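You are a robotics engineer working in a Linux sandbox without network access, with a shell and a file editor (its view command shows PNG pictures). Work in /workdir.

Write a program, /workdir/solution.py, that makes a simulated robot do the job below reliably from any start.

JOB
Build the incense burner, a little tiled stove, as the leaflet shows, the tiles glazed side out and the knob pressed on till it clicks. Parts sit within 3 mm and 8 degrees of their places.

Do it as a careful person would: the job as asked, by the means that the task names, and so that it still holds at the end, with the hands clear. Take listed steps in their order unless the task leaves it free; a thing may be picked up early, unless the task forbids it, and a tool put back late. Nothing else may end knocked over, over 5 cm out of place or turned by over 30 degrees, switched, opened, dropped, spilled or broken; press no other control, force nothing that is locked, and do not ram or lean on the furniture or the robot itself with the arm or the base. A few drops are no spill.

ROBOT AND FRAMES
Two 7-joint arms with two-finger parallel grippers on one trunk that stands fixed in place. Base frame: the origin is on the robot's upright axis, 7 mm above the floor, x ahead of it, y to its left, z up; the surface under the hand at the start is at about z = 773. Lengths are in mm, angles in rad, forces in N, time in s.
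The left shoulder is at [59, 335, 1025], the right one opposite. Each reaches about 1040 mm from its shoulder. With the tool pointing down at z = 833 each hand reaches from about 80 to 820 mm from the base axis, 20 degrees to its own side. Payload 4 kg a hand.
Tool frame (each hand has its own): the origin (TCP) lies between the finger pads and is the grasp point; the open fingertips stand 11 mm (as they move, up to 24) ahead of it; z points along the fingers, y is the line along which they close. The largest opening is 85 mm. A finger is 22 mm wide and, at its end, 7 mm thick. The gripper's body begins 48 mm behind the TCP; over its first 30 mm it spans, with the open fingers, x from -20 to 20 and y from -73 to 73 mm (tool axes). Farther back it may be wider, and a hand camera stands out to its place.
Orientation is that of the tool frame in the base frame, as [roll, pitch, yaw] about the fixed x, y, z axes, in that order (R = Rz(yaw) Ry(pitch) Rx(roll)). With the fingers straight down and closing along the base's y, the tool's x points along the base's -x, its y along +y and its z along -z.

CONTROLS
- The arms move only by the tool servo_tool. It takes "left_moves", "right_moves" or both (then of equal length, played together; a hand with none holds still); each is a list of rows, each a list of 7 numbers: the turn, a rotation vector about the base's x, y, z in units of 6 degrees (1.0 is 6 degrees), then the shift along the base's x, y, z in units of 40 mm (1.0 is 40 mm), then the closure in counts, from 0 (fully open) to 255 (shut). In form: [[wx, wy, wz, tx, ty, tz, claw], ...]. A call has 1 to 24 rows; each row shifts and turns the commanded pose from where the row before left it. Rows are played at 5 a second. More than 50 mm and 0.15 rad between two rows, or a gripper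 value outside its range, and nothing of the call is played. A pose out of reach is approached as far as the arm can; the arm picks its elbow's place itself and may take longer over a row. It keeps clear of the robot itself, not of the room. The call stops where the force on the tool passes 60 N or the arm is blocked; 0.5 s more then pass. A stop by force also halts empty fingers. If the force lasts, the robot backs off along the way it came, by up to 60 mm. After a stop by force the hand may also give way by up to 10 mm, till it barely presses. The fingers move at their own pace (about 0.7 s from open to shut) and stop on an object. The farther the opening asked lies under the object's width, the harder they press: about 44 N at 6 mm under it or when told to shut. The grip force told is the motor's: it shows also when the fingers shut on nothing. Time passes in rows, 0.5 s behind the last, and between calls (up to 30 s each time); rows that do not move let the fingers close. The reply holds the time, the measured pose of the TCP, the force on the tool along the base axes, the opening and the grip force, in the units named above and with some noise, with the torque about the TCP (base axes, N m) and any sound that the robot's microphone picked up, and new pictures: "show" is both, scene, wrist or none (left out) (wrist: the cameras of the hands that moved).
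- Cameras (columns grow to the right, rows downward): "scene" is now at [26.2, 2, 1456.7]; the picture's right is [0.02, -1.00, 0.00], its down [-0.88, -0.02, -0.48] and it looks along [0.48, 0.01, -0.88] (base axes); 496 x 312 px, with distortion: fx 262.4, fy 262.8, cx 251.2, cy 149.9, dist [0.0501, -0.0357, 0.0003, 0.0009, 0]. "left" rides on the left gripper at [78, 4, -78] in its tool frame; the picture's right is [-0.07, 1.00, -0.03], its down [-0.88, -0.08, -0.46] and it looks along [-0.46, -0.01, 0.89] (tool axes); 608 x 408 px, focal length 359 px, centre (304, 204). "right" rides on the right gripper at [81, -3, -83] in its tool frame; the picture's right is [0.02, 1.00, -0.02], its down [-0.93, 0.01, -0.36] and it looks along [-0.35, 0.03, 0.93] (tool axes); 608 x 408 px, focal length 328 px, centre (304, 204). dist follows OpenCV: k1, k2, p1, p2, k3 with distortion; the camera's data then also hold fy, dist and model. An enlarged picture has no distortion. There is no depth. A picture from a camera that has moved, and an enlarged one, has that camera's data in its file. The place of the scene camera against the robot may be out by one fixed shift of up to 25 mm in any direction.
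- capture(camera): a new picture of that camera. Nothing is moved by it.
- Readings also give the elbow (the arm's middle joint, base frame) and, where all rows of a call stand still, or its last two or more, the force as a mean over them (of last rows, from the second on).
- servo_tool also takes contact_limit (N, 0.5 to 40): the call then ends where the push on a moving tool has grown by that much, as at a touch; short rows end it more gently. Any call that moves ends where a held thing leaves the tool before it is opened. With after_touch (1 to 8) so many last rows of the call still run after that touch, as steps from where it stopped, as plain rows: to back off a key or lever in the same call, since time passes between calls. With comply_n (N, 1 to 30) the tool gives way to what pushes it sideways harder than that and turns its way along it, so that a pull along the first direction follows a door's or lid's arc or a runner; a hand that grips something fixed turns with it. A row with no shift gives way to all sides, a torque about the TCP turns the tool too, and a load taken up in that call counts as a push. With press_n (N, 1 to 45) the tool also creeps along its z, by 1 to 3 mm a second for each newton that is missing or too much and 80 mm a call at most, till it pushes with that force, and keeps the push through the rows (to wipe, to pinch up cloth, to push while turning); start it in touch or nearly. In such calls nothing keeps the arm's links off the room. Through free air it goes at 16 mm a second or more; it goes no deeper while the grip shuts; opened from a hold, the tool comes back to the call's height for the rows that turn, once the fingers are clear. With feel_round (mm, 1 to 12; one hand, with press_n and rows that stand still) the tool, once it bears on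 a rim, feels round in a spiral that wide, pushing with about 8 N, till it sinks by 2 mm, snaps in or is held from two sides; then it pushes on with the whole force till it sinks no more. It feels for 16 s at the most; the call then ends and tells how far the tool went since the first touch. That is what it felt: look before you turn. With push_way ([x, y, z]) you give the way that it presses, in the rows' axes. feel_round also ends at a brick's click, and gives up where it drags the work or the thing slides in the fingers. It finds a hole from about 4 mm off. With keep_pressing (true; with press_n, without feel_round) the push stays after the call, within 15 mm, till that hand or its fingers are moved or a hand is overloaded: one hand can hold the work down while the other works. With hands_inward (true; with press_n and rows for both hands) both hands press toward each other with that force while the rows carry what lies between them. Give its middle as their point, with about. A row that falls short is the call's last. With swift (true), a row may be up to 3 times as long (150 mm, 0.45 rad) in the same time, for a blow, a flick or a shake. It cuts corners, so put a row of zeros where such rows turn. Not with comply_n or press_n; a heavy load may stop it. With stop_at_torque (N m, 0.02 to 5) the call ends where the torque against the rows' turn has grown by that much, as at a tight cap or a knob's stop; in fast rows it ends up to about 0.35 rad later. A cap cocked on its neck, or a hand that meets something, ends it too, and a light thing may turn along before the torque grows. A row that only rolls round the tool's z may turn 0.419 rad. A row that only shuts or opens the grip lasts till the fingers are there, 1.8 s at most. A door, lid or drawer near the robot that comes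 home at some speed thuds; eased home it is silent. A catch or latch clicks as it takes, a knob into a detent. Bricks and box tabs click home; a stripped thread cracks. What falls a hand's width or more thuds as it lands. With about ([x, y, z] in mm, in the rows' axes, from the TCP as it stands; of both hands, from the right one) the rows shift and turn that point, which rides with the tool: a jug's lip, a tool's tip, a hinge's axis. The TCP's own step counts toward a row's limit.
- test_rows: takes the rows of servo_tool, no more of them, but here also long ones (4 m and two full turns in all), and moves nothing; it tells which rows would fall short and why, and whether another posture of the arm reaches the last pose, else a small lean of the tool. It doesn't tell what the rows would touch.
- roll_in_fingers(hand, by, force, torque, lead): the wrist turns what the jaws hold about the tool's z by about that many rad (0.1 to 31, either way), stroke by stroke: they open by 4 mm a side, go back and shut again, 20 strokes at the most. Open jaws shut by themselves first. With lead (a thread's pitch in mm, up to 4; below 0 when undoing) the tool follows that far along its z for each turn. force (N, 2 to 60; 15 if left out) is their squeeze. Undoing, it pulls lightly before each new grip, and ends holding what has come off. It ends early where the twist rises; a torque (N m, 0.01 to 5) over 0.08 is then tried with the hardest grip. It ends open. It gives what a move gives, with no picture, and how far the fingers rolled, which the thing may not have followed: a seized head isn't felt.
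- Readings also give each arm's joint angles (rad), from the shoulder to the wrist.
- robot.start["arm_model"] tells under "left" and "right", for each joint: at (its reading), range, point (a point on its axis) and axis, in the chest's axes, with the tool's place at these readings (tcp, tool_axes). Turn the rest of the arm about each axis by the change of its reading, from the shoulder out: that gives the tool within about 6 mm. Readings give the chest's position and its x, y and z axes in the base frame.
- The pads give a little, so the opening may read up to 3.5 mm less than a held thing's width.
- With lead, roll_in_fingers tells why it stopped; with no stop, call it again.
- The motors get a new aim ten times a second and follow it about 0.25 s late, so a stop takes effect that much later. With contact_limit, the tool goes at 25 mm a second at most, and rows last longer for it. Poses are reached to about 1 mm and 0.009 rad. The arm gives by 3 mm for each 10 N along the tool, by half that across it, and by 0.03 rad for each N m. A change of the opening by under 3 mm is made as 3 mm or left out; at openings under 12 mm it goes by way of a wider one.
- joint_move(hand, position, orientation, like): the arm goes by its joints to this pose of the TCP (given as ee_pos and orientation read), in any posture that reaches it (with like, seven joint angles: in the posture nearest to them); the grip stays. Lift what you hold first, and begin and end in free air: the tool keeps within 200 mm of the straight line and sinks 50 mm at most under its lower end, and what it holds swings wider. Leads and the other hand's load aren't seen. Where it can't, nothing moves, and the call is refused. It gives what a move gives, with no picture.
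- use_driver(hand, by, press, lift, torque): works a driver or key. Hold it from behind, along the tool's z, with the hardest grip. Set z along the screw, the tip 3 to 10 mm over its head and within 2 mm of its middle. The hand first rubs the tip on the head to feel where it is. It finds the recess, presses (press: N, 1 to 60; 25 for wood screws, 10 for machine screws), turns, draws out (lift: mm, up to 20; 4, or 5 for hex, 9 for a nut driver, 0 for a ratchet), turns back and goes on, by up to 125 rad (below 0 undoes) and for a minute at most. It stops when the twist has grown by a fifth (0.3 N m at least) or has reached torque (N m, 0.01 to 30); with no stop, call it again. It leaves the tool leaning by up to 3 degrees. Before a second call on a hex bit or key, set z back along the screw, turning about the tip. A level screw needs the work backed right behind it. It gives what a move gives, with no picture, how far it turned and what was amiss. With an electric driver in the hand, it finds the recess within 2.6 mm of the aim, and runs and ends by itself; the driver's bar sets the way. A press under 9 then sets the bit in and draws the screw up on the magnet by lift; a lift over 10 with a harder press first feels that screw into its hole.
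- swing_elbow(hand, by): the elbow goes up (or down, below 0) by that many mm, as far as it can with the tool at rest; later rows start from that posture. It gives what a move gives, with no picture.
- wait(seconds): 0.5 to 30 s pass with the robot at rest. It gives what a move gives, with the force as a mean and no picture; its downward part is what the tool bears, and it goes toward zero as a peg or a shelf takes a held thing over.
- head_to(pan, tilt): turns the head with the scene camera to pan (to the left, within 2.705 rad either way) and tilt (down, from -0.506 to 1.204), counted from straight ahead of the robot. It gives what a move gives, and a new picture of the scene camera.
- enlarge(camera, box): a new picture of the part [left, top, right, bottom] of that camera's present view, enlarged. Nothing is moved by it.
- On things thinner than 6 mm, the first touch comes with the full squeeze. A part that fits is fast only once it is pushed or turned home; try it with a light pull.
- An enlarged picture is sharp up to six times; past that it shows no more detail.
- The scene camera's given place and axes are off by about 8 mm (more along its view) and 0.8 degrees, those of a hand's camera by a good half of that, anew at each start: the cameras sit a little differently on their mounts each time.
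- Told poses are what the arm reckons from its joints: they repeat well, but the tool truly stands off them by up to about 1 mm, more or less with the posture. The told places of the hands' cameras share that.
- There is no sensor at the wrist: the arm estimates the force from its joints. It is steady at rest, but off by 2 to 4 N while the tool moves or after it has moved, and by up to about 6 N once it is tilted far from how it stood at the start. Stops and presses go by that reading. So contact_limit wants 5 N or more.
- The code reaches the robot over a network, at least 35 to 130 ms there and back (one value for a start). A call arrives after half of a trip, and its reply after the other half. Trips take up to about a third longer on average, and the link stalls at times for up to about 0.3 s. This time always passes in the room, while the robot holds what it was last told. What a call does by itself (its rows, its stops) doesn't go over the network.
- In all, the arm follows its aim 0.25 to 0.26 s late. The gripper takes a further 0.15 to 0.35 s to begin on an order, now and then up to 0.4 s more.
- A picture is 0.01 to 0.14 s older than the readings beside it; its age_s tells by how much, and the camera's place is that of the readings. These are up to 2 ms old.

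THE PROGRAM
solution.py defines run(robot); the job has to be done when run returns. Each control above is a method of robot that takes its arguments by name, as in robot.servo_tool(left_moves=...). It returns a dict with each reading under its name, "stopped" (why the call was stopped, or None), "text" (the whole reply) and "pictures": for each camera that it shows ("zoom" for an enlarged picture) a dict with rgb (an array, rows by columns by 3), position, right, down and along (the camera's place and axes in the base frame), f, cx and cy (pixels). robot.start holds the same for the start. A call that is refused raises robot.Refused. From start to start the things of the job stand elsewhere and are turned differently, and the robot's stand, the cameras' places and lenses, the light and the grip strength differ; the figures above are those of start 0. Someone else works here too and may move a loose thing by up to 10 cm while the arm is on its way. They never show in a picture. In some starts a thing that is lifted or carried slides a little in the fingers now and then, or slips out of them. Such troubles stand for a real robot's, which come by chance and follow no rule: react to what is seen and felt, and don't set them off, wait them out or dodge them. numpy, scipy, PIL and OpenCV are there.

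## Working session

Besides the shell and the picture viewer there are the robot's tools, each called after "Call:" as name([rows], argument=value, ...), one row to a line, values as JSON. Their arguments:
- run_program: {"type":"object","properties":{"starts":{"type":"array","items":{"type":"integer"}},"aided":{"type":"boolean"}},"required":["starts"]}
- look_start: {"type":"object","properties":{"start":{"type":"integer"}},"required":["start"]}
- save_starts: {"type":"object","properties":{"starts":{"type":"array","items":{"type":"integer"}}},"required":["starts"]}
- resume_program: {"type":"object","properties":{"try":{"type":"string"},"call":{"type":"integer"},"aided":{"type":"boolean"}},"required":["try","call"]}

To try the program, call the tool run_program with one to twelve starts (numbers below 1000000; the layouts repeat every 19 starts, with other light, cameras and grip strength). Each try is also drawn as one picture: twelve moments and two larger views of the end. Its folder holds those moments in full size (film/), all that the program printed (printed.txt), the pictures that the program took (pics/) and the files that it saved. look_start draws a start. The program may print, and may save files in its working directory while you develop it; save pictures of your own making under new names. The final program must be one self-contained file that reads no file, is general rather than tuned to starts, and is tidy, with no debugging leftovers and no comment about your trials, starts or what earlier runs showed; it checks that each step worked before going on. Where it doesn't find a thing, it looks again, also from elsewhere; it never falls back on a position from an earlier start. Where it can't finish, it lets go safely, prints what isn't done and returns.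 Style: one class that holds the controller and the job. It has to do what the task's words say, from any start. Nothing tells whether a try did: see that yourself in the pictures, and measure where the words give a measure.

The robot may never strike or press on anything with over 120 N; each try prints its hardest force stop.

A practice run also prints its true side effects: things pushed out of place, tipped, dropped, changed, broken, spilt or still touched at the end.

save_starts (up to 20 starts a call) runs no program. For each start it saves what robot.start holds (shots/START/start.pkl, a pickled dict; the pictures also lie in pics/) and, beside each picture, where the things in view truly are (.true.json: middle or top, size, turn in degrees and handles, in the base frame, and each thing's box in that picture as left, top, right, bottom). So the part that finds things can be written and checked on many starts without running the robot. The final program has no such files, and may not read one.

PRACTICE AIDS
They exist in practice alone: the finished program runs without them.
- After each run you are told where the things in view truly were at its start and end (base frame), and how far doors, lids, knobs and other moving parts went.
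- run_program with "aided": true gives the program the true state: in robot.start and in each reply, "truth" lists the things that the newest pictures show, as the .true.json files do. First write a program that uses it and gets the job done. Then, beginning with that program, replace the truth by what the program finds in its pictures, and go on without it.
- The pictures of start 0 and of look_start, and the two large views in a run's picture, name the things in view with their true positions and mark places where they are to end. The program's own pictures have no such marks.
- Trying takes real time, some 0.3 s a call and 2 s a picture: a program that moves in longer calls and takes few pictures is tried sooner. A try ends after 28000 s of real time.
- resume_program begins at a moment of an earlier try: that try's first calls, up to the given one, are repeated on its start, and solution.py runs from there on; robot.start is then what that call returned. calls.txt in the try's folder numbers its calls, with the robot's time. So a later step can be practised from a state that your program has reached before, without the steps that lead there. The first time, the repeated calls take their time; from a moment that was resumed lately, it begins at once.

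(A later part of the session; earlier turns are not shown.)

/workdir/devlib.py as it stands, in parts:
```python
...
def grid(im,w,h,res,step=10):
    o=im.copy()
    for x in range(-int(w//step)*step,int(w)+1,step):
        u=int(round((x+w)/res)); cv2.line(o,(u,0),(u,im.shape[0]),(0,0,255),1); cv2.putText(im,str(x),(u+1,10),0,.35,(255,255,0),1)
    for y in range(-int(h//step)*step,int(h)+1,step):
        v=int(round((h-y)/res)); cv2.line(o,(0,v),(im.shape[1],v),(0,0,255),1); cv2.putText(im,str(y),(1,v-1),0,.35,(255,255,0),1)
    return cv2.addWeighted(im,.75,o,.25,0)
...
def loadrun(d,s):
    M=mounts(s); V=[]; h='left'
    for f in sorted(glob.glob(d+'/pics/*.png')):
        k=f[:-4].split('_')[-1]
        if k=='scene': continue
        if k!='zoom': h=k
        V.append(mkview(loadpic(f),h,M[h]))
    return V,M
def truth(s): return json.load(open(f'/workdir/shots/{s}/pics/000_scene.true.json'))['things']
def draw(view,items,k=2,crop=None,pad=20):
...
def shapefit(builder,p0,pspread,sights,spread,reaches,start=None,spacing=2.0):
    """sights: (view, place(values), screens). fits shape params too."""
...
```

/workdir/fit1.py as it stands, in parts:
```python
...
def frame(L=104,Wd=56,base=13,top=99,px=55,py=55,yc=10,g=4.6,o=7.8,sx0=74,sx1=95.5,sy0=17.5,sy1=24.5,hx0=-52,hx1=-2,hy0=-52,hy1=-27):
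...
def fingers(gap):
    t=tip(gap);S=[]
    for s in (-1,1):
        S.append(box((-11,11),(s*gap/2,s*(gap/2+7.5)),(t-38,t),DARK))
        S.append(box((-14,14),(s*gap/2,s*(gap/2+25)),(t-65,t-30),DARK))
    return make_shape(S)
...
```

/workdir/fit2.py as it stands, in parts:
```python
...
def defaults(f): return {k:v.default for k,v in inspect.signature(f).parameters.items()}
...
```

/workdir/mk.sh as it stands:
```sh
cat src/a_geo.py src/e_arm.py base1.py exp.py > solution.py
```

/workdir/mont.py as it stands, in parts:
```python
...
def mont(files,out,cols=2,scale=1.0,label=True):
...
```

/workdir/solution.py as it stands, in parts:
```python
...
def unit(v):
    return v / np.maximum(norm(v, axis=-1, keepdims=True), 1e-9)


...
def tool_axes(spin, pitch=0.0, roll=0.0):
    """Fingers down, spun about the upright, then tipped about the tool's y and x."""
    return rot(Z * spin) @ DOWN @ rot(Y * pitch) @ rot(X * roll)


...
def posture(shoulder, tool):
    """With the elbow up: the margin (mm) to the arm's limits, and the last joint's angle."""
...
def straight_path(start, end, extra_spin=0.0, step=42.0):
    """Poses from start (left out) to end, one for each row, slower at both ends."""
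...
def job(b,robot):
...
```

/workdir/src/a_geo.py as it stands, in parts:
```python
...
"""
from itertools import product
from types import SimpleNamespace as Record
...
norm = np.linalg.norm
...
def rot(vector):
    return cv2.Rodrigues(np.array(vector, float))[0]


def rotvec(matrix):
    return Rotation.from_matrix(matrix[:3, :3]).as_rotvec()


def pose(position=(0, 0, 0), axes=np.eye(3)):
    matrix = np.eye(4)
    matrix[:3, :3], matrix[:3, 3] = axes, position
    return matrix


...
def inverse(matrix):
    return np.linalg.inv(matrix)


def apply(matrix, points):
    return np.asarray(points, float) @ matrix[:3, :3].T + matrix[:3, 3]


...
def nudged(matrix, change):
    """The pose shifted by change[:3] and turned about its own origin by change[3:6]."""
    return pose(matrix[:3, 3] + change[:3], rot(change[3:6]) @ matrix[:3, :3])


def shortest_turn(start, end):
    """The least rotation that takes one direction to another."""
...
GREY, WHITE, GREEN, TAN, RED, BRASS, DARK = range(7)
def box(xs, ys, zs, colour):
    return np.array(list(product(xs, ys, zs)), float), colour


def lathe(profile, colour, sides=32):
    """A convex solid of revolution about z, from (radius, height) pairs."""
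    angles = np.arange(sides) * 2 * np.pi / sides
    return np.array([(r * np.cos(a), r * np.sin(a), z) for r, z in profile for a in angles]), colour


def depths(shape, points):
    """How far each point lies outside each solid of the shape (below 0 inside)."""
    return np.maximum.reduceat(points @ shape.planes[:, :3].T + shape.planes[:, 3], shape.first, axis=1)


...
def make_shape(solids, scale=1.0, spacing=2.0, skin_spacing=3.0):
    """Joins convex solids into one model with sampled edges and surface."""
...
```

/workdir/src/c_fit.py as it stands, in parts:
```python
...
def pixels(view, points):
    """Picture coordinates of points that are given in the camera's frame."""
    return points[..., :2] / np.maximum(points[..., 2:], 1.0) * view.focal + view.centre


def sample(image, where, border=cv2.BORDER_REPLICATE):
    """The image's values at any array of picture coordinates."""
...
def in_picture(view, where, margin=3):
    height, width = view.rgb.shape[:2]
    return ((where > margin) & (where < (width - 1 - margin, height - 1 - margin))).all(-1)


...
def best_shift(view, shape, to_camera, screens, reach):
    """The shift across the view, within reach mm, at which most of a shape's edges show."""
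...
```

View /workdir/tmp/a.png

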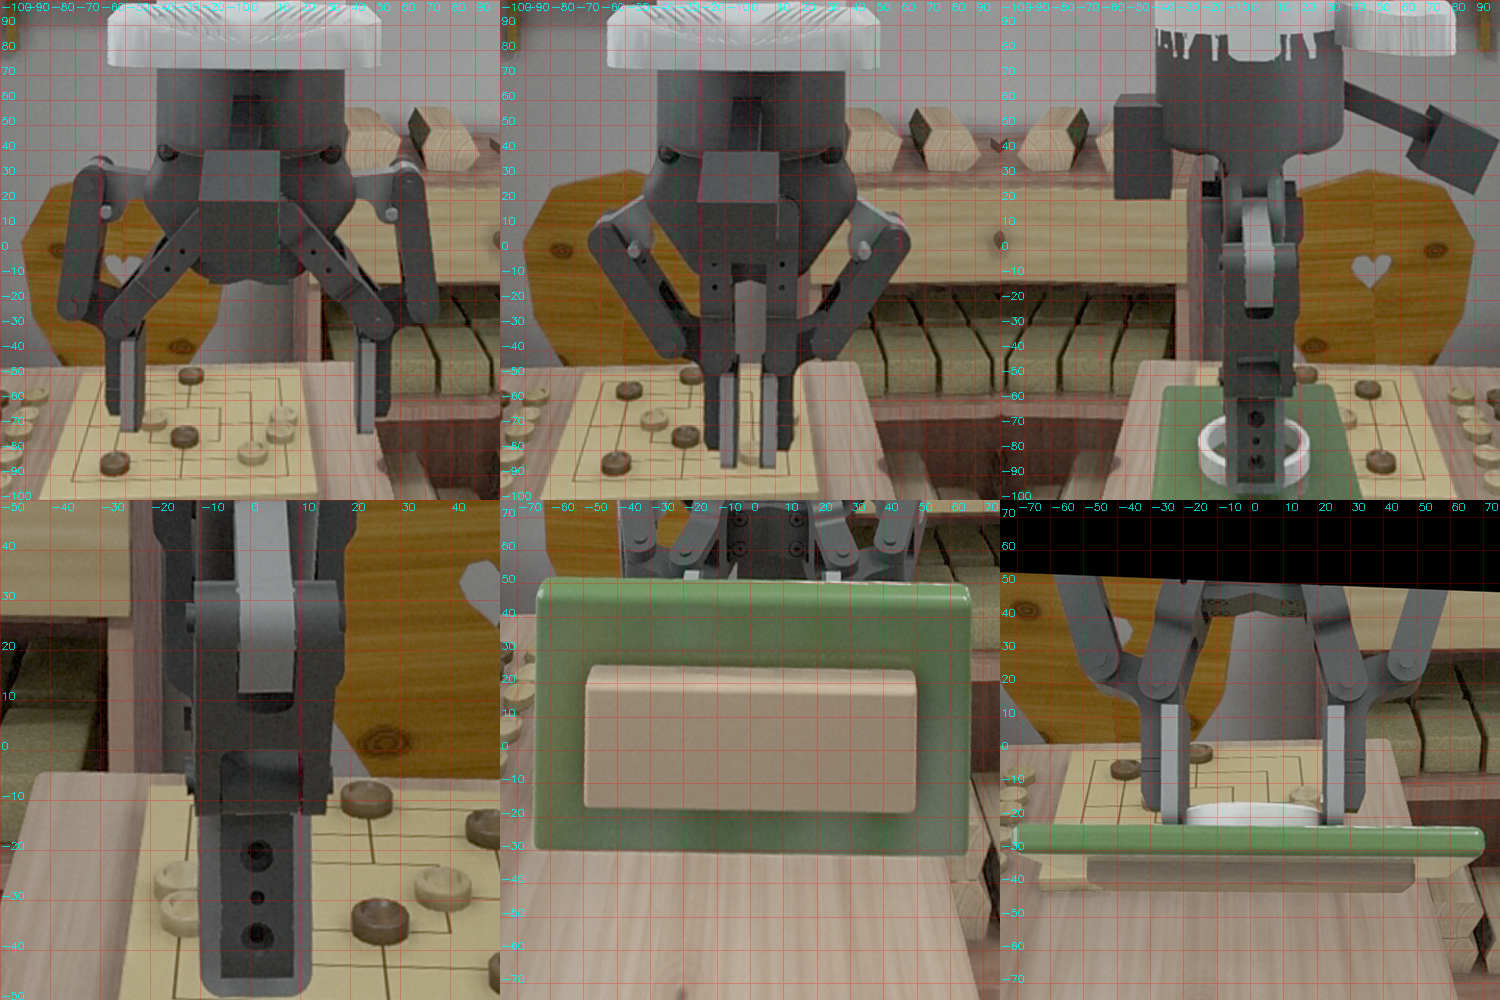

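```bash
cd /workdir; cat > fit3.py <<'E'
from fit2 import *
FG=fingers(85)
def tile(w=22.4,h=41.3,t=4,m=-1,gw=22.2,gh=41.1): return [box((-w,w),(m,t),(0,h),TAN),box((-gw,gw),(-t,m),(h-gh,gh),GREEN)]
def bench(a=11.5,b=30.4,ca=11,cb=29.8,z0=24,z1=29,z2=33.3,l0=18.4,l1=24.8,lw=9.7): return [box((-ca,ca),(-cb,cb),(z1,z2),RED),box((-a,a),(-b,b),(z0,z1),TAN)]+[box((-lw,lw),(s*l0,s*l1),(0,z0),TAN) for s in(-1,1)]
def dish(r=17.6,h=17.6,ri=8.5): return [lathe([(r,0),(r,h)],BRASS,48),lathe([(ri,h-1),(ri,h+.07)],DARK)]
def cone(r=6.8,z=13,h=23.6,rt=1.5): return [lathe([(r,0),(r,z),(rt,h)],DARK)]
def dome(r=28,r0=28,z0=22,r1=26.5,r2=22.5,r3=15,z4=49,pr=3,h=57): return [lathe([(r0,0),(r,22),(r1,32),(r2,40),(r3,46),(5,z4)],WHITE,48),lathe([(pr,z4-1),(pr,h)],BRASS,24)]
def knob(r=7.2,z0=8,rn=6,r1=7.2,z1=12,r2=6,r3=1.8,h=21): return [lathe([(r,0),(r,z0)],GREEN),lathe([(rn,z0),(r1,z1),(r2,17),(r3,h)],GREEN)]
def cornice(a=67.5,b=40,z0=8,z1=16,r=22.4,ri=19.2,h=24.4,pa=49,pb=19): return [box((-a,a),(-b,b),(z0,z1),GREEN),box((-pa,pa),(-pb,pb),(0,z0),TAN),lathe([(r,z1),(r,h)],WHITE,48),lathe([(ri,h-1),(ri,h+.07)],GREEN,48)]
def rack(l=100,a=5,b=11,h=12,d=34): return [box((-l,l),(k*d+s*a,k*d+s*b),(0,h),TAN) for s in(-1,1) for k in (-1,1)]
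ims=[]
def go(f,views,T,free=(),fix={},sh0=8,show=2,extra=[]):
    p0=defaults(f); sh=make_shape(f(),1,1.); n=len(views)
    def placer(v,k): return lambda x: inverse(nudged(v.cam,np.r_[x[6+3*k:9+3*k],0,0,0]))@nudged(T,x[:6])
    sp=[8,8,.3,1e-5,1e-5,.1]+[.4]*3*n
    for i in free: sp[i]=2 if i==2 else .1
    scr=lambda v:[(FG,inverse(CAL[v.hand]),4)]+[(s,inverse(v.cam)@P,1) for s,P in extra]
    A=[];b=[]
    for k,v in enumerate(views):
        pl=placer(v,k); C=pl(np.zeros(len(sp))); d,q=best_shift(v,sh,C,scr(v),sh0); c=sh.middle
        w=pixels(v,apply(C,c)); A.append(np.array([pixels(v,apply(pl(st),c))-w for st in np.diag(sp)*1e-3]).T*1e3); b.append(pixels(v,apply(C,c)+d)-w)
    A=np.vstack(A);b=np.concatenate(b); x=np.linalg.solve(A.T@A/9+np.eye(len(sp)),A.T@b/9)*sp
    print(f.__name__,end=' ')
    p,x=shapefit(f,p0,fix,[(v,placer(v,k),scr(v)) for k,v in enumerate(views)],sp,[3,3,2,2,2,1.5,1.5,1,1,.7,.7,.5,.5],x,1.)
    print('   ',nudged(T,x[:6])[:3,3],x[3:])
    sh=make_shape(f(**p),1,1.)
    for k,v in list(enumerate(views))[::2][:show]: ims.append(draw(v,[(sh,placer(v,k)(x),scr(v))],2,crop=380))
    return sh,nudged(T,x[:6])
def at(x,y,a=0,z=781.4): return pose([x,y,z],rot(Z*np.radians(a)))
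tag=lambda t,h=None:[v for v in V if v.tag==t and h in(None,v.hand)]
TS=[(make_shape(tile()),at(*t['centre'][:2],t['yaw'])) for t in truth(0) if 'tile' in t['name']]
rk=go(rack,tag('rack'),at(454.5,239.5,87),fix={'l':5,'h':4},extra=TS,show=1)
go(tile,tag('tile'),at(462,245,89),extra=[rk],sh0=3)
go(bench,tag('bench','left'),at(519,258,-3),extra=[rk],sh0=3,show=1)
go(bench,tag('bench','right'),at(590,-389,32),sh0=3)
go(dish,tag('dish'),at(582,163),show=1)
go(cone,tag('cone'),at(487,-146),show=2)
go(dome,tag('dome'),at(556,-191))
v=tag('knob')[1]; d=v.cam[:3,:3]@np.r_[(np.array([436,228])-v.centre)/v.focal,1]; c=v.cam[:3,3]+d*(788.5-v.cam[2,3])/d[2]; print(c)
go(knob,tag('knob'),pose(c,shortest_turn(Z,Y))@pose([0,0,-10]),free=(2,3,4),sh0=3)
go(cornice,tag('cornice'),at(603,349,130),show=1)
U=tag('under')+tag('side')[:3]+tag('held')
for v in U: v.cam=inverse(v.tools['left'])@v.cam
go(cornice,U,inverse(tag('held')[0].tools['left'])@at(603,349,130),free=(2,3,4),sh0=5,show=1)
mont(ims,'tmp/a.png',4)
E
python3 fit3.py
```

```text
rack med resid mm 0.074 l=100.44(±0.4) a=4.79 b=11.39 h=9.87 d=34.12
    [454.267 234.696 781.494] [ 0.    -0.    -0.004  0.065 -0.21   0.237 -0.286  0.356 -0.113  0.221 -0.134 -0.292]
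tile med resid mm 0.040 w=21.91 h=39.86(±0.1) t=3.59 m=-0.64 gw=21.89 gh=39.87(±0.1)
    [460.903 244.939 781.499] [ 0.     0.    -0.004  0.139  0.027 -0.339 -0.324  0.38   0.012  0.187 -0.407  0.152]
bench med resid mm 0.077 a=11.61 b=29.83 ca=11.52 cb=29.72 z0=20.85(±0.2) z1=28.19(±0.2) z2=30.06(±0.2) l0=18.62 l1=24.20 lw=9.72
    [518.424 257.492 781.522] [ 0.     0.    -0.003 -0.046 -0.482  0.059 -0.183  0.358  0.272  0.23   0.125 -0.548]
bench med resid mm 0.061 a=11.20 b=29.89 ca=11.45 cb=29.90 z0=21.61(±0.2) z1=28.46(±0.2) z2=31.40(±0.2) l0=19.28(±0.1) l1=23.98 lw=9.35
    [ 589.803 -389.567  781.261] [-0.    -0.    -0.003 -0.097  0.08   0.017  0.193  0.499  0.246 -0.095 -0.578 -0.015]
dish med resid mm 0.034 r=16.74 h=17.46(±0.1) ri=8.72
    [581.713 163.019 781.282] [ 0.     0.     0.062  0.462 -0.241  0.285 -0.347  0.294  0.164 -0.114 -0.053 -0.24 ]
cone med resid mm 0.044 r=6.67 z=12.70(±0.3) h=23.21(±0.2) rt=1.48
    [ 488.192 -147.933  781.497] [-0.     0.     0.047 -0.283  0.016 -0.171  0.149  0.041 -0.007  0.131 -0.052  0.005]
dome med resid mm 0.048 r=27.35 r0=27.50 z0=22.00(±1.5) r1=25.65 r2=21.36(±0.1) r3=15.00(±1.5) z4=49.00(±1.5) pr=2.86 h=56.51(±0.2)
    [ 556.76  -191.14   781.459] [ 0.    -0.     0.037 -0.15  -0.011 -0.219  0.177  0.13   0.18  -0.029 -0.118 -0.065]
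[ 528.202 -414.128  788.5  ]
knob med resid mm 0.073 r=7.74 z0=8.31 rn=6.71(±0.2) r1=7.92 z1=12.60(±0.4) r2=6.62(±0.1) r3=2.79(±0.2) h=21.13(±0.1)
    [ 528.237 -424.387  789.304] [ 0.047  0.02  -0.019  0.046 -0.109 -0.036  0.034 -0.089  0.048 -0.08   0.199 -0.044]
cornice med resid mm 0.062 a=66.20(±0.1) b=38.80 z0=6.16(±0.5) z1=14.59(±0.5) r=21.90 ri=18.38 h=22.97(±0.5) pa=49.00(±1.5) pb=19.00(±1.5)
    [602.527 348.603 781.213] [ 0.     0.    -0.007  0.456 -0.144  0.182 -0.526 -0.263  0.737  0.071  0.408 -0.587]
cornice med resid mm 0.164 a=67.11 b=39.60 z0=8.67 z1=14.74 r=22.09 ri=18.18 h=23.97 pa=49.64 pb=17.40
    [ 0.806 -0.236 40.55 ] [ 0.005  0.006  0.008  0.221 -0.233  0.157 -0.211 -0.5    0.607  0.107  0.12   0.535 -0.229  0.426  0.42  -0.726  0.204  0.566  0.837 -0.015 -2.314]
```

View /workdir/tmp/a.png

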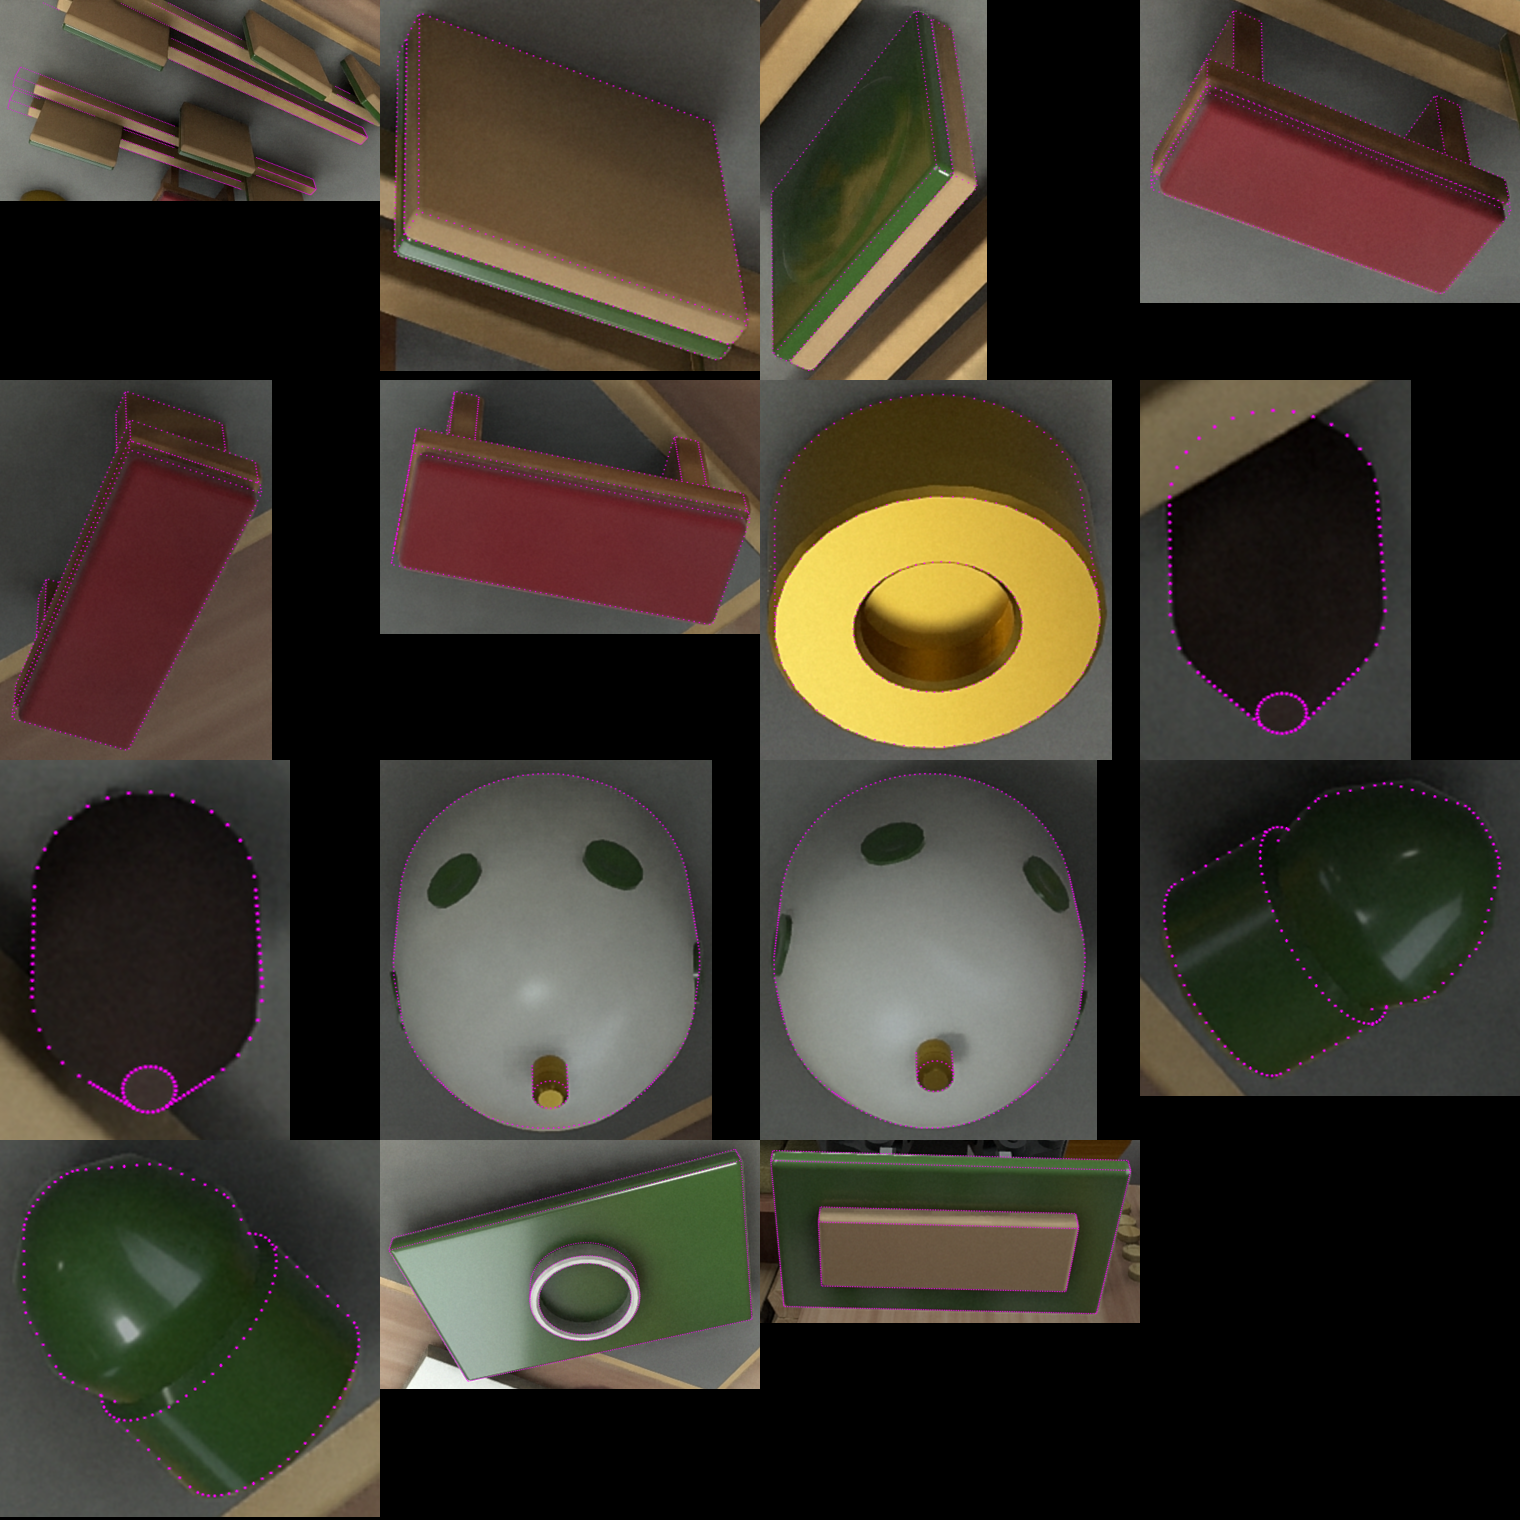

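```bash
cd /workdir
python3 - <<'E'
from devlib import *
from fit1 import fingers
V,M=loadrun('runs/004_start0',0)
for v in V[2:]:
    a=v.rgb.reshape(-1,3).astype(float); s=(a.max(1)-a.min(1))/(a.max(1)+1); m=(s<.2)&(a.max(1)>55)&(a.max(1)<170)
    print(v.file[-13:],np.median(a[m],0),end=' | ')
FG=fingers(85); ims=[]
for s,B in ((4,(467,161,4)),(6,(381,28,-5)),(8,(366,142,4)),(1,(520,57,5)),(5,(500,30,-4.6))):
    V,M=loadrun(f'runs/006_start{s}',s); z=truth(s)[0]['foot_top_z'][0]
    xs,ys=np.meshgrid(np.arange(270,-180,-1.5),np.arange(550,-550,-1.5),indexing='ij')
    P=apply(pose([B[0],B[1],z+2],rot(Z*np.radians(B[2]))),np.stack([xs,ys,0*xs],-1))
    best=np.full(xs.shape,-1.);out=np.zeros(xs.shape+(3,),'u1')
    for v in V:
        C=apply(inverse(v.told),P); w=pixels(v,C); ok=in_picture(v,w)&(w[...,1]<250)
        q=np.where(ok,-unit(P-v.told[:3,3])[...,2],-1); m=q>best; out[m]=sample(v.rgb,w)[m]; best=np.maximum(best,q)
    ims.append(grid(out[:,:,::-1].copy(),550,270,1.5,50))
mont(ims,'tmp/a.png',2)
E
```

```text
/003_left.png [148. 137. 127.] | /004_zoom.png [130. 132. 124.] | /007_left.png [134. 124. 115.] | /008_zoom.png [134. 135. 126.] | /010_left.png [137. 126. 118.] | /011_zoom.png [124. 126. 118.] | /014_left.png [137. 127. 119.] | /015_zoom.png [123. 125. 118.] | /017_left.png [146. 136. 127.] | /018_zoom.png [118. 121. 114.] | 022_right.png [103. 101.  97.] | /023_zoom.png [83. 85. 81.] | 025_right.png [102. 101.  98.] | /026_zoom.png [90. 93. 89.] | 029_right.png [90. 89. 86.] | /030_zoom.png [78. 80. 76.] | 
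```

View /workdir/tmp/a.png

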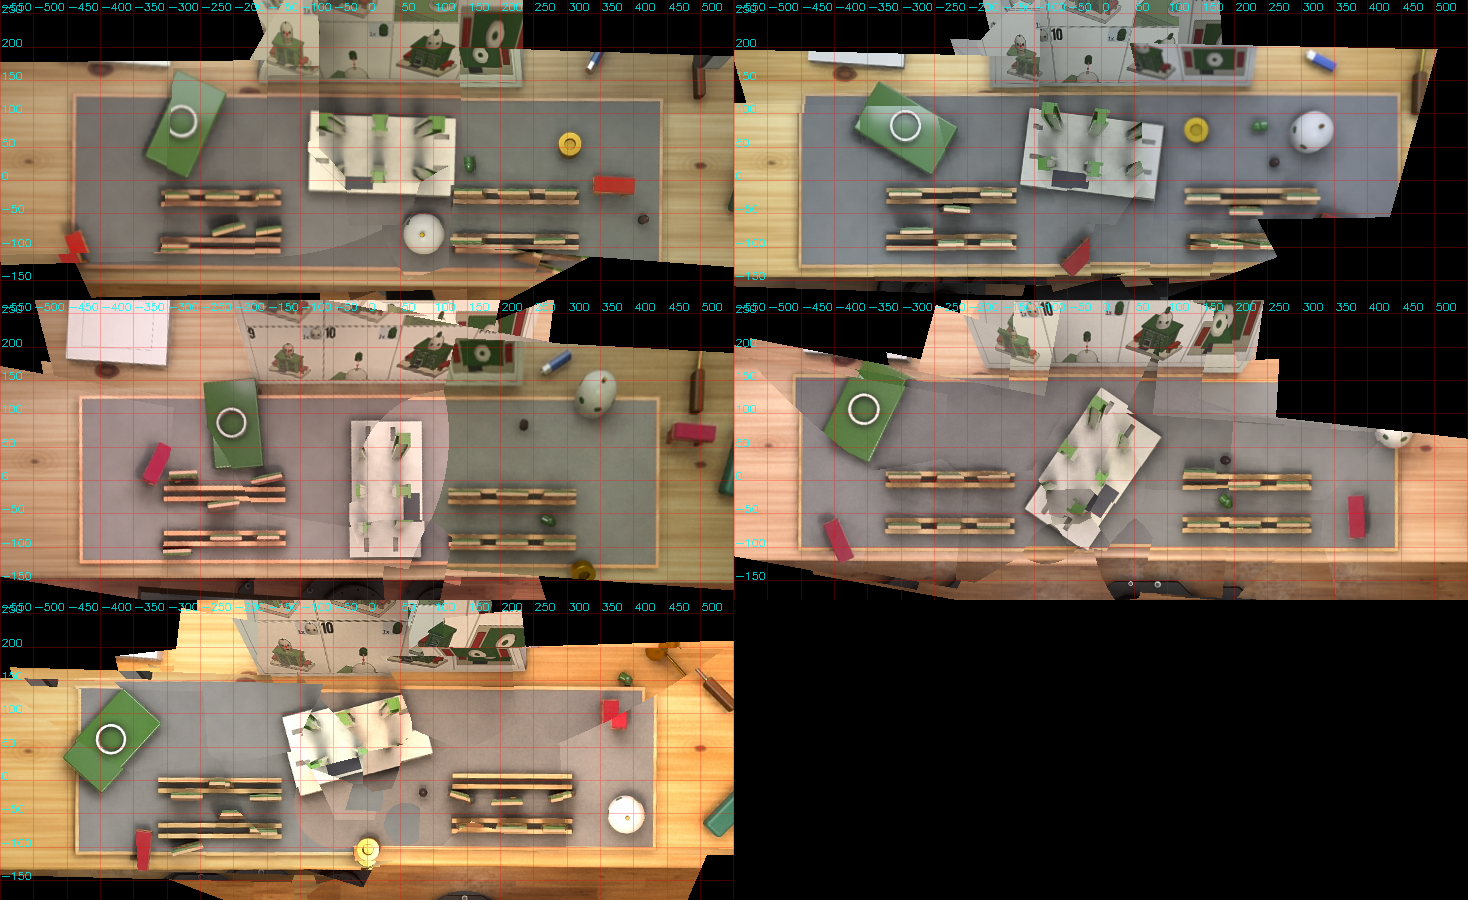

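```bash
cd /workdir; python3 - <<'E'
s=open('src/a_geo.py').read()
s=s.replace('''def lathe(''','''def rounded(xs, ys, zs, radius, colour):
    """A box with rounded edges."""
    core, _ = box(*[(min(span) + radius, max(span) - radius) for span in (xs, ys, zs)], colour)
    ball = radius * unit(np.array(list(product((-1, 0, 1), repeat=3)), float))
    points = (core[:, None] + ball).reshape(-1, 3)
    return points[ConvexHull(points).vertices], colour


def lathe(''')
open('src/a_geo.py','w').write(s)
E
cat > src/b_models.py <<'E'

# ---------------------------------------------------------------- the kit, at scale 1
# Each part's origin is the middle of its foot. The stove's front and a tile's glaze face -y.

BASE_TOP, POST_TOP, POST_PITCH, STOVE_Y = 16.0, 99.2, 54.75, 8.8
TILE_HEIGHT, CORNICE_PLUG, CORNICE_TOP = 41.3, 8.0, 16.0
BOARD_HALF, BOARD_THICKNESS = np.array([131.0, 451.0]), 9.3


def frame_solids():
    solids = [box((-103.75, 103.75), (-55.7, 55.7), (0, BASE_TOP), WHITE),
              box((-51.7, -3), (-51.8, -27.5), (BASE_TOP - 1, BASE_TOP + 0.3), DARK)]
    for i, j in product((-1, 1), repeat=2):
        solids.append(box((i * 74.6, i * 95.4), (STOVE_Y + j * 17.8, STOVE_Y + j * 25.2),
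                          (BASE_TOP - 1, BASE_TOP + 0.07), GREY))
    a, b = 4.6, 7.7
    middle = [((-a, a), (-b, b)), ((-b, b), (a, b)), ((-b, b), (-b, -a))]
    corner = [((-a, b), (-a, b)), ((a, b), (-b, b)), ((-b, b), (a, b)), ((-b, -a), (-b, -a))]
    for i, j in product((-1, 0, 1), (-1, 1)):
        for xs, ys in corner if i else middle:
            solids.append(box(i * POST_PITCH + (i or 1) * np.array(xs), STOVE_Y + j * (POST_PITCH / 2 + np.array(ys)),
                              (BASE_TOP, POST_TOP), GREEN))
    return solids


def board_solids():
    """The work board with its racks; the origin is on its top, and x points to the leaflet."""
    deep, wide = BOARD_HALF
    solids = [box((-deep, deep), (-wide, wide), (-BOARD_THICKNESS, -0.1), TAN),
              box((4.8 - deep, deep - 4.8), (4.8 - wide, wide - 4.8), (-1, 0), GREY)]
    for x, end, rail in product((-25.0, -93.3), (-1, 1), (-1, 1)):
        solids.append(box((x + rail * 4.8, x + rail * 11.4), (end * 128, end * 319), (0, 9.8), TAN))
    return solids


def leaflet_solids():
    """The room that the leaflet and its stand may take behind the board."""
    return [(np.array([(x, y, z) for y in (-270, 230) for x, z in ((146, -9), (222, 275), (330, 275), (330, -9))],
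                      float), WHITE)]


TILE = [rounded((-22.4, 22.4), (-0.7, 4), (0, TILE_HEIGHT), 1.0, TAN),
        rounded((-22.4, 22.4), (-4, -0.7), (0, TILE_HEIGHT), 1.0, GREEN)]
BENCH_LEGS = [box((-9.8, 9.8), (end * 18.5, end * 24.4), (0, 22.4), TAN) for end in (-1, 1)]
SOLIDS = {
    "frame": frame_solids(),
    "board": board_solids(),
    "leaflet": leaflet_solids(),
    "tile": TILE,
    "bench": [rounded((-11.3, 11.3), (-30, 30), (28.8, 33.3), 1.4, RED),
              rounded((-11.7, 11.7), (-30.4, 30.4), (22.4, 28.8), 1.0, TAN)] + BENCH_LEGS,
    "cornice": [rounded((-67.5, 67.5), (-40, 40), (CORNICE_PLUG, CORNICE_TOP), 2.0, GREEN),
                rounded((-49.8, 49.8), (-17.8, 17.8), (0, CORNICE_PLUG + 2), 1.5, TAN),
                lathe([(22.1, CORNICE_TOP), (22.1, 24.3)], WHITE),
                lathe([(18.4, 23), (18.4, 24.37)], GREEN)],
    "dish": [lathe([(16.75, 0), (17.5, 0.75), (17.5, 16.85), (16.75, 17.6)], BRASS),
             lathe([(8.7, 17.75), (8.7, 17.85)], BRASS, 24)],
    "cone": [lathe([(6.7, 0), (6.7, 12.8), (1.5, 23.4)], DARK, 24)],
    "dome": [lathe([(27.5, 0), (27.4, 22), (25.7, 32), (21.4, 40), (15, 45.5), (5, 48.5)], WHITE),
             lathe([(2.9, 48), (2.9, 55.5), (1.9, 57)], BRASS, 16)],
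    "knob": [lathe([(7.8, 0), (7.8, 8.3)], GREEN, 24),
             lathe([(6.7, 8.3), (7.95, 12.6), (6.6, 17), (2.8, 21.2)], GREEN, 24)],
}


# ---------------------------------------------------------------- the hand, in its tool frame

def fingertip(gap):
    """How far the fingertips stand ahead of the TCP at this opening."""
    return 11 + np.sqrt(57.15 ** 2 - (gap / 2 - 5) ** 2) - np.sqrt(57.15 ** 2 - 37.5 ** 2)


def pad_solids(gap):
    tip = fingertip(gap)
    outline = [(side * x, tip - back) for side in (-1, 1) for x, back in ((11, 37.5), (11, 3), (10.1, 0.9), (8, 0))]
    return [(np.array([(x, side * (gap / 2 + y), z) for x, z in outline for y in (0, 6.5)]), DARK) for side in (-1, 1)]


def finger_solids(gap):
    tip, inner = fingertip(gap), gap / 2
    links = [(7.5, [(inner + y, tip - back) for y in (6, 12.8) for back in (4.5, 38)]),
             (14.5, [(inner, tip - 37.5), (inner + 14, tip - 37.5), (inner + 33, tip - 44), (inner + 33, tip - 58),
                     (inner, tip - 58)]),
             (15.0, [(inner + 20, tip - 50), (inner + 33, tip - 48), (68, tip - 88), (68, tip - 106), (30, -100)]),
             (15.0, [(inner, tip - 44), (inner + 12, tip - 44), (19, -82), (7, -82)]),
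             (19.5, [(0.62 * inner + y, tip - 63) for y in (2, 15)] + [(19, -82), (7, -82)])]
    return pad_solids(gap) + [(np.array([(x, side * y, z) for y, z in outline for x in (-half, half)]), DARK)
                              for half, outline in links for side in (-1, 1)]


BODY_SOLIDS = [(np.array([(x, s * y, z) for x in (-20, 20) for s in (-1, 1) for y, z in ((22, -48), (43, -82), (43, -98))],
                         float), DARK),
               lathe([(22, -88), (39, -98), (47, -150), (50, -350)], DARK, 12),
               box((-60, -30), (-20, 20), (-125, -78), DARK),
               box((58, 108), (-24, 24), (-118, -66), DARK),
               box((30, 86), (-49, 49), (-170, -112), DARK)]


@cache
def hand_model(gap):
    """The fingers as a shape, and points all over the hand, at an opening in whole mm."""
    fingers = make_shape(finger_solids(gap), spacing=6, skin_spacing=9)
    body = make_shape(BODY_SOLIDS, spacing=14, skin_spacing=16)
    return Record(fingers=fingers, points=np.vstack([fingers.corners, fingers.edge, fingers.skin,
                                                     body.corners, body.edge[body.sharp], body.skin]))

E
sed -i 's/^from itertools import product/from functools import cache\nfrom itertools import product/' src/a_geo.py
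cat > src/f_ctl.py <<'E'

class Setback(Exception):
    """A step did not work; the job looks again and has another go."""


class StoveBuilder:
    """The controller of both arms, and the job."""

    def __init__(self, robot):
        self.robot = robot
        self.readings = robot.start
        self.hands = []
        for name, side in (("left", 1), ("right", -1)):
            picture = robot.start["pictures"][name]
            shoulder = np.add(robot.start["chest position"], robot.start["arm_model"][name]["point"][1])
            hand = Record(name=name, side=side, shoulder=shoulder, claw=0, load=None, grip=None, parked=False,
                          focal=picture["f"], size=np.array(picture["rgb"].shape[1::-1]))
            hand.aim = self.tool(hand)
            hand.told_mount = hand.mount = inverse(hand.aim) @ self.camera_pose(picture)
            self.hands.append(hand)
        self.scale = 1.0
        self.shapes = {}
        self.things = []
        self.frame = self.board = None

    # ------------------------------------------------------------ readings and rows

    def tool(self, hand):
        angles = self.readings[hand.name + "_orientation"]
        return pose(self.readings[hand.name + "_ee_pos"], Rotation.from_euler("xyz", angles).as_matrix())

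    def gap(self, hand):
        return self.readings[hand.name + "_finger_gap"]

    def play(self, hand, path, gap=None, **options):
        """Sends a path as rows. Returns why it was stopped, or None."""
        if gap is not None:
            hand.claw = int(np.clip(round(255 * (1 - gap / 85)), 0, 255))
        hand.parked = False
        for first in range(0, len(path), 24):
            poses = [hand.aim] + path[first:first + 24]
            rows = [np.r_[rotvec(b @ inverse(a)) / np.radians(6), (b - a)[:3, 3] / 40].tolist() + [hand.claw]
                    for a, b in zip(poses, poses[1:])]
            self.readings = self.robot.servo_tool(**{hand.name + "_moves": rows}, **options)
            tool, hand.aim = self.tool(hand), poses[-1]
            if self.readings["stopped"] or "press_n" in options:
                way = tool[:3, 2] if "press_n" in options else unit((poses[-1] - poses[0])[:3, 3])
                hand.aim = pose(way * (way @ (tool - hand.aim)[:3, 3])) @ hand.aim
            astray = norm((tool - hand.aim)[:3, 3]) > 6 or norm(rotvec(tool @ inverse(hand.aim))) > 0.05
            if astray:
                hand.aim = tool
            if self.readings["stopped"] or astray:
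                return self.readings["stopped"] or "the arm fell short"
        return None

    def glide(self, hand, goal, step=42.0, **options):
        return self.play(hand, straight_path(hand.aim, goal, step=step), **options)

    def shift(self, hand, by, step=42.0, **options):
        return self.glide(hand, pose(by) @ hand.aim, step, **options)

    def set_gap(self, hand, gap):
        self.play(hand, [hand.aim], gap)

    def rest(self, seconds=0.5):
        self.readings = self.robot.wait(seconds=seconds)

    # ------------------------------------------------------------ keeping clear of things

    def shape(self, kind):
        if kind not in self.shapes:
            spacing = {"board": 10, "leaflet": 60, "frame": 3, "cornice": 2.5, "cone": 1, "knob": 1}.get(kind, 1.5)
            self.shapes[kind] = make_shape(SOLIDS[kind], self.scale, spacing, 1.5 * spacing)
        return self.shapes[kind]

    def add_thing(self, kind, place):
        thing = Record(kind=kind, pose=place, seat=None)
        self.things.append(thing)
        return thing

    def clearance(self, points, apart_from=(), enough=30.0):
        """The least distance from the points to the known things, up to enough."""
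        least = enough
        for thing in self.things:
            if not any(thing is other for other in apart_from):
                shape = self.shape(thing.kind)
                local = apply(inverse(thing.pose), points)
                near = ((local > shape.corners.min(0) - least) & (local < shape.corners.max(0) + least)).all(1)
                if near.any():
                    least = min(least, depths(shape, local[near]).min())
        if self.board:
            least = min(least, points[:, 2].min() - self.board.pose[2, 3] + BOARD_THICKNESS)
        return least

    def outline(self, hand):
        """Points all over the hand and its load, in the tool frame."""
        points = hand_model(round(self.gap(hand))).points
        if hand.load:
            shape = self.shape(hand.load.kind)
            points = np.vstack([points, apply(hand.grip, np.vstack([shape.corners[::3], shape.skin[::6]]))])
        return points

    def reachable(self, hand, tool, margin=0.0):
        room, last_joint = posture(hand.shoulder, tool)
        return room > margin and abs(last_joint) < 2.95

    def can_follow(self, hand, path):
        """Whether the arm stays within its limits all along a path."""
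        room, last_joint = np.array([posture(hand.shoulder, tool) for tool in [hand.aim] + path]).T
        last_joint = np.unwrap(np.r_[-hand.side * self.readings[hand.name + "_joint angles"][6], last_joint])[1:]
        return room.min() > min(room[0], 0) - 4 and abs(last_joint).max() < max(3.1, abs(last_joint[0]) + 0.1)

    def route(self, hand, goal, gap=None):
        """The lowest clear path that goes up, across and down to the goal."""
        start, points = hand.aim, self.outline(hand)
        if gap is not None:
            points = np.vstack([points, hand_model(round(gap)).fingers.edge])

        def room(tool):
            return self.clearance(apply(tool, points), [hand.load])

        needed = min(18, room(start) - 2, room(goal) - 2)
        lowest = min(start[2, 3], goal[2, 3])
        for bow, height in product((0, 90, -90), lowest + np.r_[0:100:20, 100:301:40]):
            corners = [pose(Z * max(height - tool[2, 3], 0)) @ tool for tool in (start, goal)]
            for extra_spin in (0, -2 * np.pi, 2 * np.pi):
                across = straight_path(*corners, extra_spin, step=42 if bow == 0 else 25)
                if bow and len(across) < 12:
                    continue
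                across = [pose(X * bow * np.sin(np.pi * (k + 1) / len(across))) @ tool for k, tool in enumerate(across)]
                up = straight_path(start, corners[0]) if height > start[2, 3] else []
                down = straight_path(corners[1], goal) if height > goal[2, 3] else []
                path = up + across + down
                if self.can_follow(hand, path) and all(room(b) > needed and room((a + b) / 2) > needed
                                                       for a, b in zip([start] + path, path)):
                    return path
        raise Setback(f"no clear way for the {hand.name} hand")

    def travel(self, hand, goal, gap=None):
        """Takes the hand through free air to the goal, with the other hand out of its way."""
        for other in self.hands:
            if other is not hand and not other.parked:
                self.park(other)
        self.follow(hand, goal, gap)

    def follow(self, hand, goal, gap=None):
        stopped = self.play(hand, self.route(hand, goal, gap), gap)
        if stopped:
            raise Setback(f"the {hand.name} hand did not arrive: {stopped}")

    def park(self, hand):
        self.follow(hand, pose(hand.shoulder + (330, 200 * hand.side, 30), tool_axes(1.3 * hand.side)))
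        hand.parked = True

    # ------------------------------------------------------------ taking pictures

    @staticmethod
    def camera_pose(picture):
        axes = np.c_[picture["right"], picture["down"], picture["along"]]
        return pose(picture["position"], Rotation.from_matrix(axes).as_matrix())

    def enlarged(self, hand, low, high):
        window = np.r_[low, high].round().astype(int).tolist()
        return self.robot.enlarge(camera=hand.name, box=window)["pictures"]["zoom"]

    def as_view(self, hand, picture, rgb):
        return Record(hand=hand, rgb=rgb, focal=picture["f"], centre=np.array([picture["cx"], picture["cy"]]) - 0.5,
                      tool=self.camera_pose(picture) @ inverse(hand.told_mount), gap=self.gap(hand), colours=None,
                      tone=cv2.GaussianBlur(np.sqrt(rgb.astype(np.float32) / 255 + 0.02), (0, 0), 0.7))

    def wide_view(self, hand, fine=False):
        """All that the hand's camera sees; a fine view is pieced together from four enlargements."""
        count = 2 if fine else 1
        part = hand.size / count
        pieces = [[self.enlarged(hand, part * (i, j), part * (i + 1, j + 1)) for i in range(count)] for j in range(count)]
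        return self.as_view(hand, pieces[0][0], np.vstack([np.hstack([p["rgb"] for p in row]) for row in pieces]))

    def close_view(self, hand, points, margin=10.0):
        """An enlargement that shows these points, and margin mm around them."""
        seen = apply(inverse(self.tool(hand) @ hand.mount), points)
        where = pixels(Record(focal=hand.focal, centre=hand.size / 2), seen)
        extent = np.ptp(where, axis=0) + 2 * margin * hand.focal / max(seen[:, 2].mean(), 50)
        half = hand.size / 2 * np.clip((extent / hand.size).max(), 0.2, 1)
        middle = np.clip((where.min(0) + where.max(0)) / 2, half, hand.size - half)
        picture = self.enlarged(hand, middle - half, middle + half)
        return self.as_view(hand, picture, picture["rgb"])

    def face(self, hand, target, distance, spin, pitch=0.0, roll=0.0):
        """Points the hand's camera at the target, as nearly with this attitude as the arm can."""
        sight = unit(hand.mount[:3, :3] @ (0, -0.12, 1))
        points = self.outline(hand)
        changes = product((0, -0.4, 0.4, -0.9, 0.9), *[(0, -0.15, 0.15, -0.3, 0.3, -0.5, 0.5)] * 2, (0, -0.15, 0.2, 0.5))
        for a, b, c, farther in sorted(changes, key=lambda change: norm(np.multiply(change, (0.5, 1, 1, 1.5)))):
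            axes = tool_axes(spin + a, pitch + b, roll + c)
            tool = pose(target - axes @ (hand.mount[:3, 3] + sight * distance * (1 + farther)), axes)
            if self.reachable(hand, tool, 20) and self.clearance(apply(tool, points), [hand.load]) > 25:
                self.travel(hand, tool, None if hand.load else 85)
                self.rest()
                return
        raise Setback(f"the {hand.name} hand finds no place to look from")

E
cat > dev_tail.py <<'E'

import pickle,time,traceback
LOG=open('log.txt','w')
def say(*a): print(*a,file=LOG,flush=True)
np.set_printoptions(precision=2,suppress=True,linewidth=200)
class Dev(StoveBuilder):
    tag=''; n=0
    def as_view(self,hand,picture,rgb):
        v=super().as_view(hand,picture,rgb)
        d={k:x for k,x in vars(v).items() if k not in('tone','hand','rgb')}
        d.update(jpg=cv2.imencode('.jpg',rgb[:,:,::-1],[cv2.IMWRITE_JPEG_QUALITY,97,cv2.IMWRITE_JPEG_SAMPLING_FACTOR,cv2.IMWRITE_JPEG_SAMPLING_FACTOR_444])[1],hand=hand.name,tag=self.tag,mount=hand.mount)
        with open('views.pkl','ab') as f: pickle.dump(d,f)
        return v
    def play(self,hand,path,gap=None,**o):
        r=super().play(hand,path,gap,**o); T=self.tool(hand); s=self.readings; h=hand.name
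        say('  ',h[0],len(path),path[-1][:3,3],'err',(T-path[-1])[:3,3],'q',np.array(s[h+'_joint angles']),np.array(posture(hand.shoulder,T)),'t',s['time_s'],r or '')
        return r
E
cat > exp.py <<'E'
def run(robot):
    b=Dev(robot)
    pickle.dump({k:v for k,v in robot.start.items()},open('start.pkl','wb'))
    fr=robot.start['truth'][0]; F=np.array(fr['centre']); z0=fr['foot_top_z'][0]
    try:
      for h in b.hands[::-1]:
        s=h.side
        if s<0:
            b.tag='first'; b.face(h,np.array([460,60,790]),430,s*.7,0.2); b.wide_view(h)
            b.add_thing('frame',pose([*F[:2],z0],rot(Z*np.radians(fr['yaw'])))); b.add_thing('leaflet',pose([F[0]-60,F[1],z0]))
        b.tag='cal'
        for spin,p,r in ((0.3,-0.25,0),(0.8,0.45,0),(1.57,-0.2,0.4),(1.7,0.35,-0.2),(2.9,0.15,0)):
            b.face(h,F,260,s*spin,p,s*r); b.wide_view(h)
        b.tag='survey'
        for dy,r in ((130,-0.3),(90,0.3),(290,0.3),(290,-0.3),(430,0)):
            b.face(h,np.array([F[0]-40,F[1]+s*dy,z0]),350,s*1.57,0.3,s*r); b.wide_view(h,True)
    except Exception: say(traceback.format_exc()); print('failed')
E
cat src/[a-f]_*.py dev_tail.py exp.py > solution.py; python3 -c "
exec(open('solution.py').read().replace('log.txt','tmp/l.txt'))
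import time
for k in SOLIDS:
    t=time.time(); s=make_shape(SOLIDS[k],1,3 if k not in('board','leaflet') else 20,20); print(k,len(s.planes),len(s.edge),s.sharp.sum(),round(time.time()-t,2))
t=time.time();print(hand_model(8).points.shape,time.time()-t)
"
```

```text
frame 168 2748 2748 0.04
board 60 736 736 0.01
leaflet 6 186 186 0.0
tile 156 756 0 0.01
bench 168 892 92 0.01
cornice 224 1458 96 0.02
dish 124 424 48 0.01
cone 50 264 48 0.0
dome 196 976 80 0.01
knob 100 312 48 0.01
(1967, 3) 0.013468265533447266
```

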